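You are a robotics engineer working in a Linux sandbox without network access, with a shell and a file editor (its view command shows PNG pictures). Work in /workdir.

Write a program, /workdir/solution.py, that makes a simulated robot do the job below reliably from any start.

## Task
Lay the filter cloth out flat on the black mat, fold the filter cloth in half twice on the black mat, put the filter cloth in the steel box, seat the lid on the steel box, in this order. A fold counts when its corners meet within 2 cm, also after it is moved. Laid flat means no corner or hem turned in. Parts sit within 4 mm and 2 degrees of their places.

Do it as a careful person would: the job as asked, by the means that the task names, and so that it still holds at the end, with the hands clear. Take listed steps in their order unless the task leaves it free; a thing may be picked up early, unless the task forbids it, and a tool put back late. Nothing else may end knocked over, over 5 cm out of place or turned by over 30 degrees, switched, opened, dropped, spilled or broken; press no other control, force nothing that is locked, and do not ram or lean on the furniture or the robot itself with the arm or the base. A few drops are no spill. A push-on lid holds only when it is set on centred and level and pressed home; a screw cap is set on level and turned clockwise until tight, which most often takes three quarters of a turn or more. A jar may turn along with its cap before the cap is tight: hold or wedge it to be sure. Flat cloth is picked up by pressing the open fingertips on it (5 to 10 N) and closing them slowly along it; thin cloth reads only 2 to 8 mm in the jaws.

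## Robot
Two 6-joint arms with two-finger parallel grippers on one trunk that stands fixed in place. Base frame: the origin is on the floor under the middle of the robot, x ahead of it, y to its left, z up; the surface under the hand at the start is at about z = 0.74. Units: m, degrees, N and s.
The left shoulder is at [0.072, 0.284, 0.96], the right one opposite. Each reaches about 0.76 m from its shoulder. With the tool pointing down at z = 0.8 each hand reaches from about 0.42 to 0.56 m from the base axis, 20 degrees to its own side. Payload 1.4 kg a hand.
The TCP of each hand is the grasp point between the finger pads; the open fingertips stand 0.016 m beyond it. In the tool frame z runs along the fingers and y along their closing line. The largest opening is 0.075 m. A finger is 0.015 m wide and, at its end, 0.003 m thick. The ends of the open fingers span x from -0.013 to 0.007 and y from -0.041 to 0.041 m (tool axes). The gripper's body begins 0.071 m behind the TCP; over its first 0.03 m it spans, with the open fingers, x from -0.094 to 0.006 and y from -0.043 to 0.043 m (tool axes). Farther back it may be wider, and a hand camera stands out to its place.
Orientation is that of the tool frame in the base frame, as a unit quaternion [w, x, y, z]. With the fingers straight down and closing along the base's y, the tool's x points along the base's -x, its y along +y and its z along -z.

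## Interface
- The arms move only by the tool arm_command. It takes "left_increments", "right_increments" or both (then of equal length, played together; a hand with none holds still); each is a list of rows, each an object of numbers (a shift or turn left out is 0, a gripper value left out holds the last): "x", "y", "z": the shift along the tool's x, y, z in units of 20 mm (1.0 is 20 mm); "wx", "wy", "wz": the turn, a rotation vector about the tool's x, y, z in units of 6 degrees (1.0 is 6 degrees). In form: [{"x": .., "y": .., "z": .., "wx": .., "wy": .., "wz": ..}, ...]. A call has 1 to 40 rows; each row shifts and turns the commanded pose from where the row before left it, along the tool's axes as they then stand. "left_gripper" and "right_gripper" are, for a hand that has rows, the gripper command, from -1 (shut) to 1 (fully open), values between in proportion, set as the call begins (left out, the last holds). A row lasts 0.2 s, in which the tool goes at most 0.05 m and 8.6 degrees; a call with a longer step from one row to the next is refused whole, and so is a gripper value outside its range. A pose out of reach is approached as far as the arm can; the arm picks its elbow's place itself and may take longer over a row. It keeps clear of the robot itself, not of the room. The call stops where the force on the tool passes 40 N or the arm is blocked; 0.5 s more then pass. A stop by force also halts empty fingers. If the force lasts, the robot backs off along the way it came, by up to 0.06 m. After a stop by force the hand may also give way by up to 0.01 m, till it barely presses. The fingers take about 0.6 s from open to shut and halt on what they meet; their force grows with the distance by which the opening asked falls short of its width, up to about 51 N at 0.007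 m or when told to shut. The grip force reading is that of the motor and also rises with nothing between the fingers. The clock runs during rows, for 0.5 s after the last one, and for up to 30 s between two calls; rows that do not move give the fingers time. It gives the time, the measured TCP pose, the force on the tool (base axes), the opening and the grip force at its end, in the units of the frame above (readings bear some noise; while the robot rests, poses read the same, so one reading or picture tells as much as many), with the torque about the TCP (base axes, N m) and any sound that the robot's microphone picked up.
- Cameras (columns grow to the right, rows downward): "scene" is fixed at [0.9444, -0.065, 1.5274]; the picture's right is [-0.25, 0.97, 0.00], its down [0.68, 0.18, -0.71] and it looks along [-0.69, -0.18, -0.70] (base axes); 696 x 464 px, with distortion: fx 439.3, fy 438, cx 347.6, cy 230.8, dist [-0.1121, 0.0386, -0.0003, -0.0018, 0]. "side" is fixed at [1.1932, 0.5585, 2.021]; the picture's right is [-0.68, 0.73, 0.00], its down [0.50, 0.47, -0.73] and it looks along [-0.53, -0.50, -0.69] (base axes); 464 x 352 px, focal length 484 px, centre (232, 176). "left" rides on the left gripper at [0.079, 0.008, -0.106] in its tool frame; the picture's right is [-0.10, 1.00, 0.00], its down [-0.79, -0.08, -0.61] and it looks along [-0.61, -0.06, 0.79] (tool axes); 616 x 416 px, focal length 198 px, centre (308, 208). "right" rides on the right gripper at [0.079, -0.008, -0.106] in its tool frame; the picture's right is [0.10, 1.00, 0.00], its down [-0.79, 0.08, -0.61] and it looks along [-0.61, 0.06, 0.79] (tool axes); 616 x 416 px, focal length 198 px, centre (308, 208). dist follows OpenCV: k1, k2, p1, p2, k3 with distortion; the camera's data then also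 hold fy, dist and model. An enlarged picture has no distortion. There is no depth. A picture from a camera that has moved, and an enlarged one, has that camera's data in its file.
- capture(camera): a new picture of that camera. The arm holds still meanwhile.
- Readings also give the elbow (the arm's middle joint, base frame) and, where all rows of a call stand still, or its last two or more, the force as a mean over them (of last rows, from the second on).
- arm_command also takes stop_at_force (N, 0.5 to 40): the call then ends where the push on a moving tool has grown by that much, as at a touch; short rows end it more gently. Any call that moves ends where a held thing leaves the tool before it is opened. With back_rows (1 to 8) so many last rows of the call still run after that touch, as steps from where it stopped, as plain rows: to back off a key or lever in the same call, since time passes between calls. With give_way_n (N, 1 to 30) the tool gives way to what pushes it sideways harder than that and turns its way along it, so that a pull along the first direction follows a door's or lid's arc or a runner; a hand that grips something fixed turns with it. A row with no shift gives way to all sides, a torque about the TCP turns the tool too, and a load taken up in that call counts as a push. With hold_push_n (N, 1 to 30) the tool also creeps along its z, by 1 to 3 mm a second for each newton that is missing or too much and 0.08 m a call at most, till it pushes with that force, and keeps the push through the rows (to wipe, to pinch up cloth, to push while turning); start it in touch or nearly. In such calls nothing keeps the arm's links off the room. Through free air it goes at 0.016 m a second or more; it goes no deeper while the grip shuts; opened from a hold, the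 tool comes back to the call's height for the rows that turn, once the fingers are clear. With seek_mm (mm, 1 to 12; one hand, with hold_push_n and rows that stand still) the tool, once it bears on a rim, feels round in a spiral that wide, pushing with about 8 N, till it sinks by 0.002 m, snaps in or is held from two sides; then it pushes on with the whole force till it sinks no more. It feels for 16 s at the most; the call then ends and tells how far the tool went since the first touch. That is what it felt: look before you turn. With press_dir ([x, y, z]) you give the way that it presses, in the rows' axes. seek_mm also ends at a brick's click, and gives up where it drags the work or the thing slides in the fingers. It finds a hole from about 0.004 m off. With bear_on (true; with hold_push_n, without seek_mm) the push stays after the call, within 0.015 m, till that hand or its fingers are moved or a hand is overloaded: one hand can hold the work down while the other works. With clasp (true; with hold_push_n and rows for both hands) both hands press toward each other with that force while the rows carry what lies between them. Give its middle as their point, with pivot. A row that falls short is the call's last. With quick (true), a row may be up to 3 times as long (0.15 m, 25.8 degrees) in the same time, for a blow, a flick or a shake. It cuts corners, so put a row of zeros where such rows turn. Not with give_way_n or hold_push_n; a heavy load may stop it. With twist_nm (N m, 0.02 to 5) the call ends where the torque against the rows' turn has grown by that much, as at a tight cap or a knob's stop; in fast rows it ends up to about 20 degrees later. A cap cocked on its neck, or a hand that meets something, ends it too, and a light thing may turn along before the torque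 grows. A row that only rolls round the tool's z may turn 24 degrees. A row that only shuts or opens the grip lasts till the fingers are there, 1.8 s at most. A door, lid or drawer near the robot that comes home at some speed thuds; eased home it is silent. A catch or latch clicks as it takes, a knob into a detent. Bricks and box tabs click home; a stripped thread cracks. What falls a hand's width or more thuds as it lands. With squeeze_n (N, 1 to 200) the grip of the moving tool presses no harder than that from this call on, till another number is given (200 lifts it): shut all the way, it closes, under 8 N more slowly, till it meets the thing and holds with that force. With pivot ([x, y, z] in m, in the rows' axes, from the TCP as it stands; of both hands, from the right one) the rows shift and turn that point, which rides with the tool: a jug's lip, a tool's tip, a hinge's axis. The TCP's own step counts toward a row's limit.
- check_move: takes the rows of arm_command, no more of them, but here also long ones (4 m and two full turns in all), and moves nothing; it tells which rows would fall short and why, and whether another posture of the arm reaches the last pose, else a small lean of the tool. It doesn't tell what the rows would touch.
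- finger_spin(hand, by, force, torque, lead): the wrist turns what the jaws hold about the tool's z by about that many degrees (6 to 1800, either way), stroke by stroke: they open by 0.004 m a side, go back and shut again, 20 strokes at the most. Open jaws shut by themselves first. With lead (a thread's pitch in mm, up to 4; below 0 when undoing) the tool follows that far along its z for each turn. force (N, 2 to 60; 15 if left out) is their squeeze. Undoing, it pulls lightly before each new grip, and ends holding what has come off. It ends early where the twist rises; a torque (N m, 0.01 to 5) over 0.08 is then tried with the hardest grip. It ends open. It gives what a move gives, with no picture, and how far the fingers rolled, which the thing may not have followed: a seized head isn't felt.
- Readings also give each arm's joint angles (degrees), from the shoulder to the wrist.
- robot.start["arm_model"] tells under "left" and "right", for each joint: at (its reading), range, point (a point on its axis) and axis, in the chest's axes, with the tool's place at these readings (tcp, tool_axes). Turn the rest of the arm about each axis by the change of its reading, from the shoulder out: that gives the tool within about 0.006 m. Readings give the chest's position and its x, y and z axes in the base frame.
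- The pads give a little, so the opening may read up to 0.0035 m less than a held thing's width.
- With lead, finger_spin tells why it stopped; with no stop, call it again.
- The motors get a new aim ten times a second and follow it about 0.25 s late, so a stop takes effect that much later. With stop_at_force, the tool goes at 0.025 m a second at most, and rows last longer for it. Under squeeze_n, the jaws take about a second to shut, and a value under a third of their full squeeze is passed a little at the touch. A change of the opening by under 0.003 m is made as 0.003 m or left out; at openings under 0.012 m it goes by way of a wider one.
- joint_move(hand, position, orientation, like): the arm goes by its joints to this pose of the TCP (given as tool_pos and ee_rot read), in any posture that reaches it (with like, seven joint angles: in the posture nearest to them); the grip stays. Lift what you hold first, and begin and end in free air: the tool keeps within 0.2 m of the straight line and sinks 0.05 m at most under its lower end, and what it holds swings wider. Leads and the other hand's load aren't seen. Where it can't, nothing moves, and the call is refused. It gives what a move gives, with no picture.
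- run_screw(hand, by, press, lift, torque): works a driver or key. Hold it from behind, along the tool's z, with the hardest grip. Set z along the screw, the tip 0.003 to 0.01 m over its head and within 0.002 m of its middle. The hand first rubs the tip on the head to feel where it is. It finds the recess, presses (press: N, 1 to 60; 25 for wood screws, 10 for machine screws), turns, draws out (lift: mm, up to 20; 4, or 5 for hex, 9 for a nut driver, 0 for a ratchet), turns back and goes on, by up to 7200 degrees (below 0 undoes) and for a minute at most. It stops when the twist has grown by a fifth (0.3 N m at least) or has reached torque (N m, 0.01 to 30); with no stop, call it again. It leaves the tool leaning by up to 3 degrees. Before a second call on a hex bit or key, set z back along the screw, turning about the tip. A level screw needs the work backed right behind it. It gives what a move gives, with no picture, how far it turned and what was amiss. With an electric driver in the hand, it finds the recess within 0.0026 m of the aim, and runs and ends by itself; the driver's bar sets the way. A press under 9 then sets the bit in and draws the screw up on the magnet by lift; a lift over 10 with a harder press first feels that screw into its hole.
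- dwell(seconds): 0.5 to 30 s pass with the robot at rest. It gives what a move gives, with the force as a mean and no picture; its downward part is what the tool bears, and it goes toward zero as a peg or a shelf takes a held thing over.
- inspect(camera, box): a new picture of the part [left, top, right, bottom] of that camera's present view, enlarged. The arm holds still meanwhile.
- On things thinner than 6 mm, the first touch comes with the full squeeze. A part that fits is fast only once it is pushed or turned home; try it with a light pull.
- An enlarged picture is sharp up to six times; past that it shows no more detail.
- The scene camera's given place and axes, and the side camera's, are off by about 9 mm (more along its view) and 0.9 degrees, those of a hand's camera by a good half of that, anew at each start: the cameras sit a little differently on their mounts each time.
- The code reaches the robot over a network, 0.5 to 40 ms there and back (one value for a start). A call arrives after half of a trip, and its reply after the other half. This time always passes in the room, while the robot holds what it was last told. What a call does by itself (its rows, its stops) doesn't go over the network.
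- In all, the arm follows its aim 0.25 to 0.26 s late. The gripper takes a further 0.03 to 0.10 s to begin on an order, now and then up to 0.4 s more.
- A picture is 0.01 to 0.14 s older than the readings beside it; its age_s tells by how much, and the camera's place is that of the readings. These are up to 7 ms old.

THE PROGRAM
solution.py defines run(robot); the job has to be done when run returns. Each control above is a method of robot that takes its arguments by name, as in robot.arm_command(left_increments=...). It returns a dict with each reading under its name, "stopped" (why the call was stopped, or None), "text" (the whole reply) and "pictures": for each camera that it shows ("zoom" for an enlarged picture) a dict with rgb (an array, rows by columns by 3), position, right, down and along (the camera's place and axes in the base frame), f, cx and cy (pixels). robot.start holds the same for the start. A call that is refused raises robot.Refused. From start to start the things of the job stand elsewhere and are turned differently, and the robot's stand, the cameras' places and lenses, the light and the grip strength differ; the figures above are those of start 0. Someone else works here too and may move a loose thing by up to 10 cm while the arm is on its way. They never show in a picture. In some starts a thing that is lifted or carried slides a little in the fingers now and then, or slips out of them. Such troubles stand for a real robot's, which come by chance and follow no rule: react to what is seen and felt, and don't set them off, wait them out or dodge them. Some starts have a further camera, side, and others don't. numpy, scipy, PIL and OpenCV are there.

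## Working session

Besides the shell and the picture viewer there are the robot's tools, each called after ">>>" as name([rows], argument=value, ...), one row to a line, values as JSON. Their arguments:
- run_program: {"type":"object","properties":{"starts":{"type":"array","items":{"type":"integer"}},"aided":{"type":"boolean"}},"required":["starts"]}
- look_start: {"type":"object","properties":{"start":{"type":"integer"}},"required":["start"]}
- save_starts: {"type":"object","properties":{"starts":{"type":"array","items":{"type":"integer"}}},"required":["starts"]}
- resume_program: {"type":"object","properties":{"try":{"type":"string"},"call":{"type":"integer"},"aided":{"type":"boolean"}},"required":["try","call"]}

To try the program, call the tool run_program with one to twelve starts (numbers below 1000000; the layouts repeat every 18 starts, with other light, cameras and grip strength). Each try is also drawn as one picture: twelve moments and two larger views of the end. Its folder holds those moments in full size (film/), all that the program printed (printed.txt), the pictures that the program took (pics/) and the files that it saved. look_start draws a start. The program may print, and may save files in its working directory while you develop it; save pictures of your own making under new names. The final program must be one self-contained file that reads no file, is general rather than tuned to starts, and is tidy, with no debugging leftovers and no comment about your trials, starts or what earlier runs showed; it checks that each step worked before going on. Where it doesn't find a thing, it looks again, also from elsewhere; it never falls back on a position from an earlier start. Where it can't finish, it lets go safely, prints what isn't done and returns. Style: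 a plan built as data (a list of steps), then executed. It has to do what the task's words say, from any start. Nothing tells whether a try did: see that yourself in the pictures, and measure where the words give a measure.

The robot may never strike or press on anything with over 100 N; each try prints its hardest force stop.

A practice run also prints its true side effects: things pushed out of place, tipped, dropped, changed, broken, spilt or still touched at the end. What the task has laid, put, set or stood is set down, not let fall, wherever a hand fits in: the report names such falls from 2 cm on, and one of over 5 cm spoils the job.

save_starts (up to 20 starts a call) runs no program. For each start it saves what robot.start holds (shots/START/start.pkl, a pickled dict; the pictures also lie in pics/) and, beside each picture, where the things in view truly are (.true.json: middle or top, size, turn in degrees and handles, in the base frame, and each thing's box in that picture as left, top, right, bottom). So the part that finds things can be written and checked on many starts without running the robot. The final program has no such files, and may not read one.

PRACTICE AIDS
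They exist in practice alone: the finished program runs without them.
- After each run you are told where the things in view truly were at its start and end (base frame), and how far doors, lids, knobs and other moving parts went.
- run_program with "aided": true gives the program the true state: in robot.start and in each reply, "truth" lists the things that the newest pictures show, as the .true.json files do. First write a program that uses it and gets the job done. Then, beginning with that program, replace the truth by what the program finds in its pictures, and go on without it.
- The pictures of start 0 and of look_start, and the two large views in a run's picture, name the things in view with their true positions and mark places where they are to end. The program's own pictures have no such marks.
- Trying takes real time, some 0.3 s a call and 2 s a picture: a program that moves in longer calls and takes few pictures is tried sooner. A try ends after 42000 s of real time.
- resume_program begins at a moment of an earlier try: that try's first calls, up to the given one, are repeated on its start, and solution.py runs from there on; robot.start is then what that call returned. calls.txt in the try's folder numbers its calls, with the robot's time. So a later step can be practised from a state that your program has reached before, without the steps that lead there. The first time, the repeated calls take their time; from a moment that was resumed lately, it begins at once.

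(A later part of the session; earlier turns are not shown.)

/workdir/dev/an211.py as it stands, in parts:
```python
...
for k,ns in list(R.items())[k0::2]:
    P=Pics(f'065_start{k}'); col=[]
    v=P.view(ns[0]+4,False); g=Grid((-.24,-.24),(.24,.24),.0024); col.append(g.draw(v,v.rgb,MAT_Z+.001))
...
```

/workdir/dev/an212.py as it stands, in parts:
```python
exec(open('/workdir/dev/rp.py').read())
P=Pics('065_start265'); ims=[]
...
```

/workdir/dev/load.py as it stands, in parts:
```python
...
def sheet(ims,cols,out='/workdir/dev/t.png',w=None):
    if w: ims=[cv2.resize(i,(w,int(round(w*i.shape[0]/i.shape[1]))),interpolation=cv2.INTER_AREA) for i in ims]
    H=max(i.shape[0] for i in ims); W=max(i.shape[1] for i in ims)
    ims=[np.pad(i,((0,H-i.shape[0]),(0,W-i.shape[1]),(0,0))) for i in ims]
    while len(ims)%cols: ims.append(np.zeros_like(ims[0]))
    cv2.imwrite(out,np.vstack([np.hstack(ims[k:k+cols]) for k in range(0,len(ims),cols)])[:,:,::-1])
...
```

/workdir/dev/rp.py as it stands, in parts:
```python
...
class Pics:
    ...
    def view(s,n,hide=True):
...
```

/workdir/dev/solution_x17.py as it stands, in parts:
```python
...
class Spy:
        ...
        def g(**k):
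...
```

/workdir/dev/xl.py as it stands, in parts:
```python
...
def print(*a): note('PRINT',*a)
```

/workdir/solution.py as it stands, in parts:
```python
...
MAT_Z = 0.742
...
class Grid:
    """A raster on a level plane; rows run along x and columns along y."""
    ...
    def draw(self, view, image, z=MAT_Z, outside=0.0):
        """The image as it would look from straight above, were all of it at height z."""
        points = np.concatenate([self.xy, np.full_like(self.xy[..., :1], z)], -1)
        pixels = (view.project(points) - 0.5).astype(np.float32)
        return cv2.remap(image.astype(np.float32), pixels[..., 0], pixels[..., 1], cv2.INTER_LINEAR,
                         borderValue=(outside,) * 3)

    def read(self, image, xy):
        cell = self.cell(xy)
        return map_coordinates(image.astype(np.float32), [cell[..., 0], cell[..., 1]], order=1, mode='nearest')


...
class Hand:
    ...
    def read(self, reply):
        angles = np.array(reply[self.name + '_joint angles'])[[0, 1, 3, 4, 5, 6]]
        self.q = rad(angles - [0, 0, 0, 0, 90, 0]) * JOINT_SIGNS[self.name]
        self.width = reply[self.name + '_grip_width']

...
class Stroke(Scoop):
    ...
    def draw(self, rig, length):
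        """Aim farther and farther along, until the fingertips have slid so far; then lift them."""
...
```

View /workdir/dev/t.png

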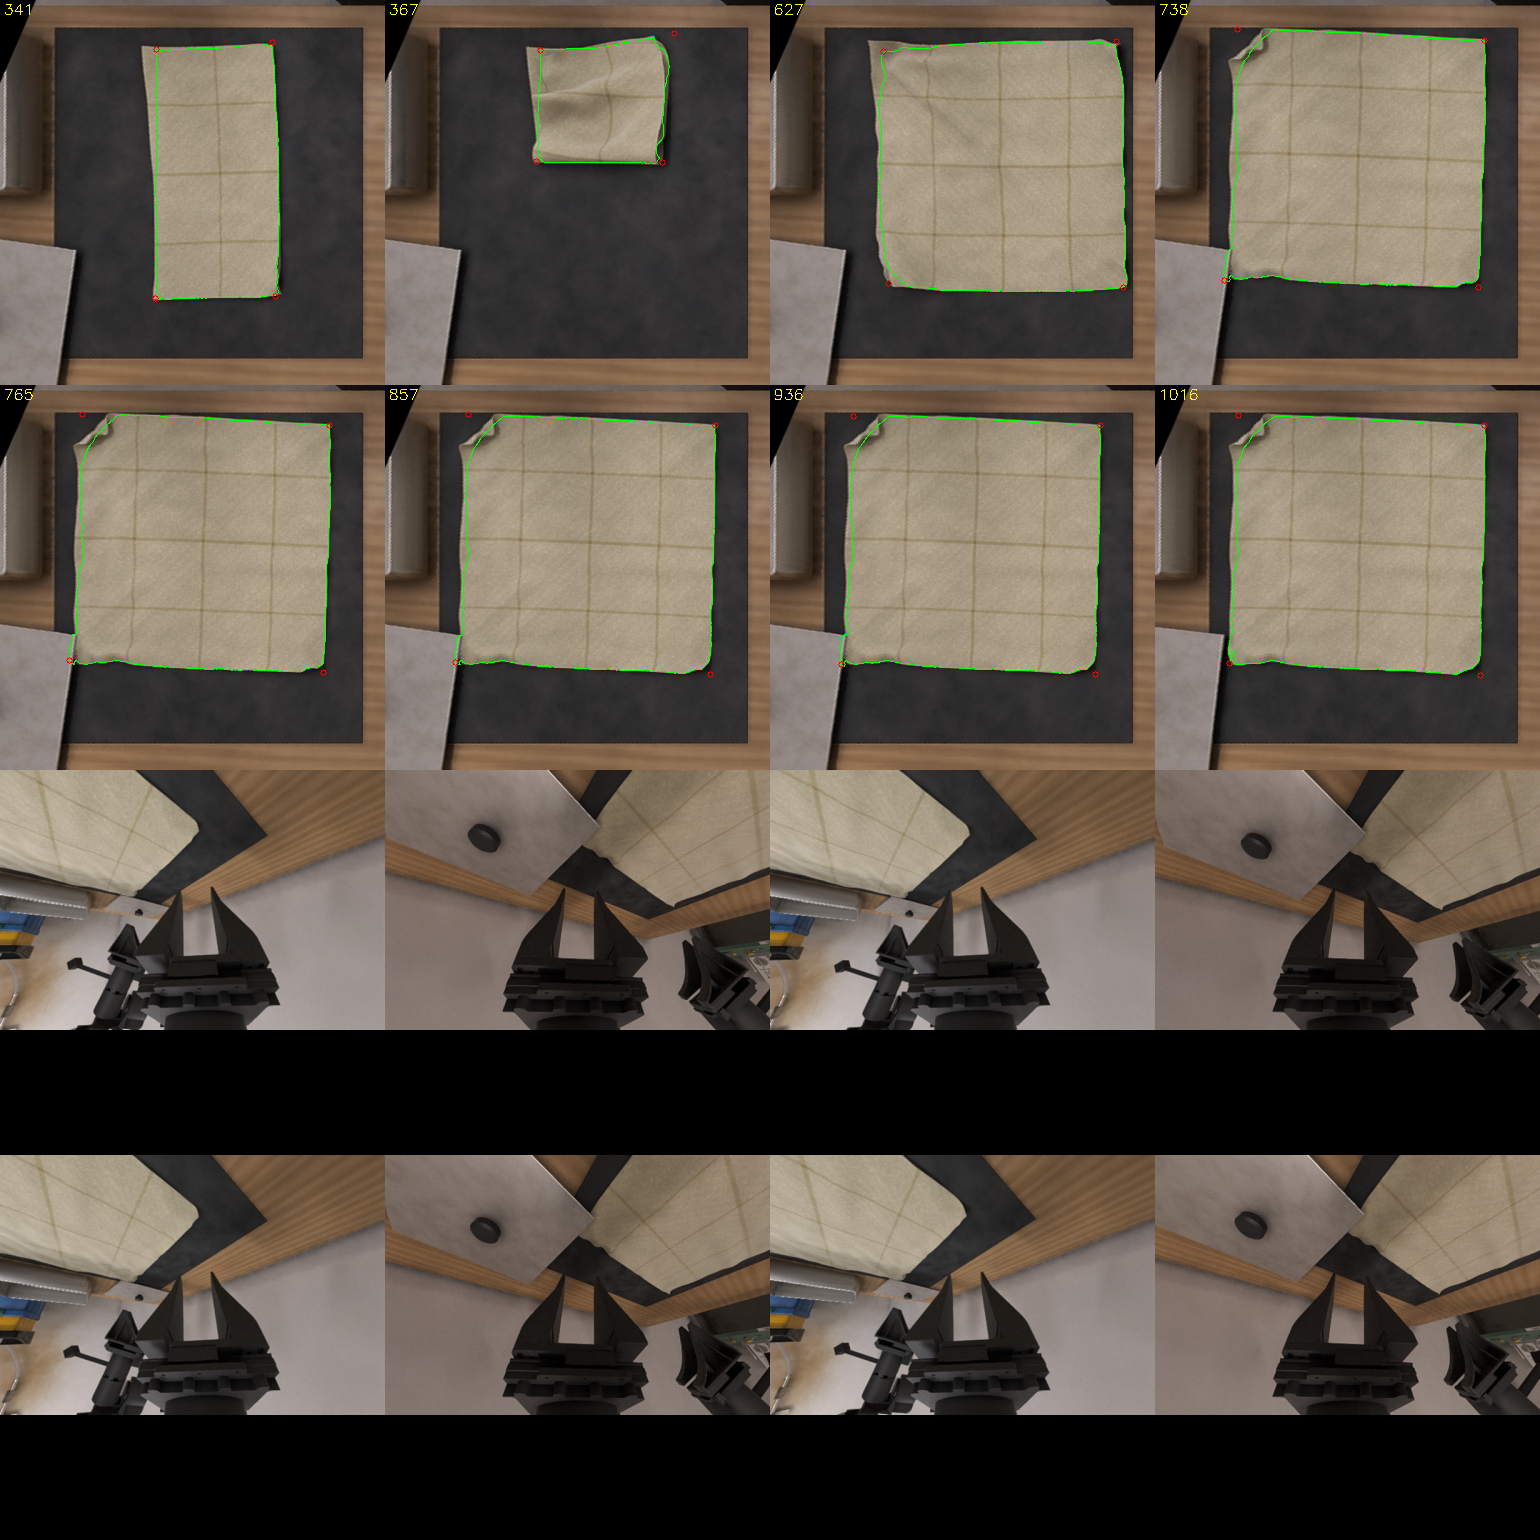

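```bash
cd /workdir; grep -n -B22 -A3 "the lid is not in the hand" solution.py | cut -d- -f2- | head -60; grep -n -i -E "open\(|pickle|truth|imwrite|note\(|stage|start [0-9]|trial|debug|TODO|\.save|np\.load" solution.py; grep -n -E "^(import|from) " solution.py; grep -c "print(" solution.py; cmp solution.py runs/065_start260/solution.py && echo "solution.py is the tried file"
cat > dev/an213.py <<'E'
exec(open('/workdir/dev/rp.py').read())
ims=[]
for k,a,b in ((263,360,380),(264,234,252),(268,416,436)):
    P=Pics(f'065_start{k}'); g=Grid((-.24,-.47),(.37,-.05),.0016)
    for n in (a,b):
        v=P.view(n+2,False); im=np.ascontiguousarray(g.draw(v,v.rgb,MAT_Z+.017).astype(np.uint8)); cv2.putText(im,f'{k} {n}',(3,14),0,.5,(255,255,0),1); ims.append(im)
sheet(ims,6)
E
python3 dev/an213.py
```

```text
        tip, axes = self.hand.pose()
        level = turn(np.r_[left_of(lid.slope), 0])
        self.lid = lid
        self.offset, self.axes = level @ (tip - at(lid.middle, lid.height)), level @ axes

    def joints(self, xy, height, yaw):
        turned = about_z(wrap(yaw - self.lid.yaw, np.pi / 2))
        return self.hand.joints(at(xy, height) + turned @ self.offset, turned @ self.axes)

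    def expected(self):
        """Where the lid is now, if it has not slid."""
        tip, axes = self.hand.pose()
        turned = axes @ self.axes.T
        middle = tip - turned @ self.offset
        return Square(middle, self.lid.yaw + heading(turned[:, 0]), LID_HALF, middle[2] - MAT_Z, -turned[:2, 2])

    def held(self):
        return KNOB_WIDTHS[0] < self.hand.width < KNOB_WIDTHS[1]

    def move(self, rig, stops, speed, **extras):
        went = rig.line({self.hand: [self.joints(*stop) for stop in stops]}, speed, **extras)
        if not went or not self.held():
2301:            raise Failed('the lid met something' if self.held() else 'the lid is not in the hand')

    def look(self, views):
        """Learn from these pictures how the lid has slid in the hand."""
458:            def residuals(trial):
459:                moved = ((side >= 4) * (trial[6:] - found_at)[side % 4])[:, None] * SIDE_NORMALS[side % 4]
460:                return ((view.project(found[:, 1:4] + moved, pose(trial)) - found[:, 4:6]) * found[:, 6:]).sum(1)
1239:        change = robust_fit(lambda trial: (slopes @ trial - offset) / noise, freedom, np.zeros(7), 1.0)[0]
1840:def lies_open(job):
1845:    return lies_open(job) and not turned_tips(job)
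6:import re
7:from collections import Counter, namedtuple
8:from contextlib import suppress
9:from functools import cached_property
10:from itertools import cycle, permutations
12:import cv2
13:import numpy as np
14:from scipy.interpolate import interp1d
15:from scipy.ndimage import gaussian_filter1d, map_coordinates, minimum_filter1d
16:from scipy.optimize import least_squares
17:from scipy.spatial.transform import Rotation
3
solution.py is the tried file
```

View /workdir/dev/t.png

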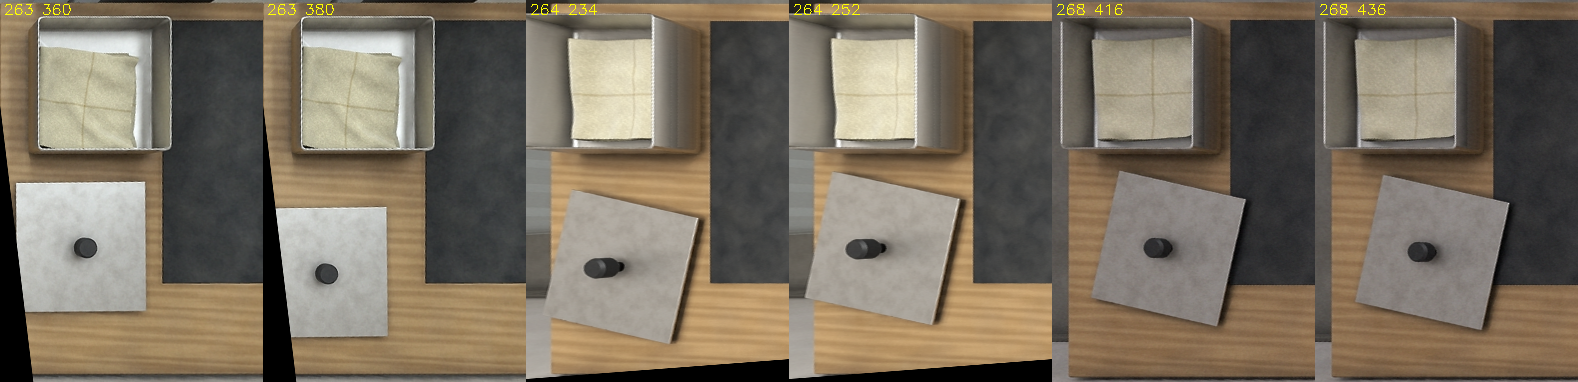

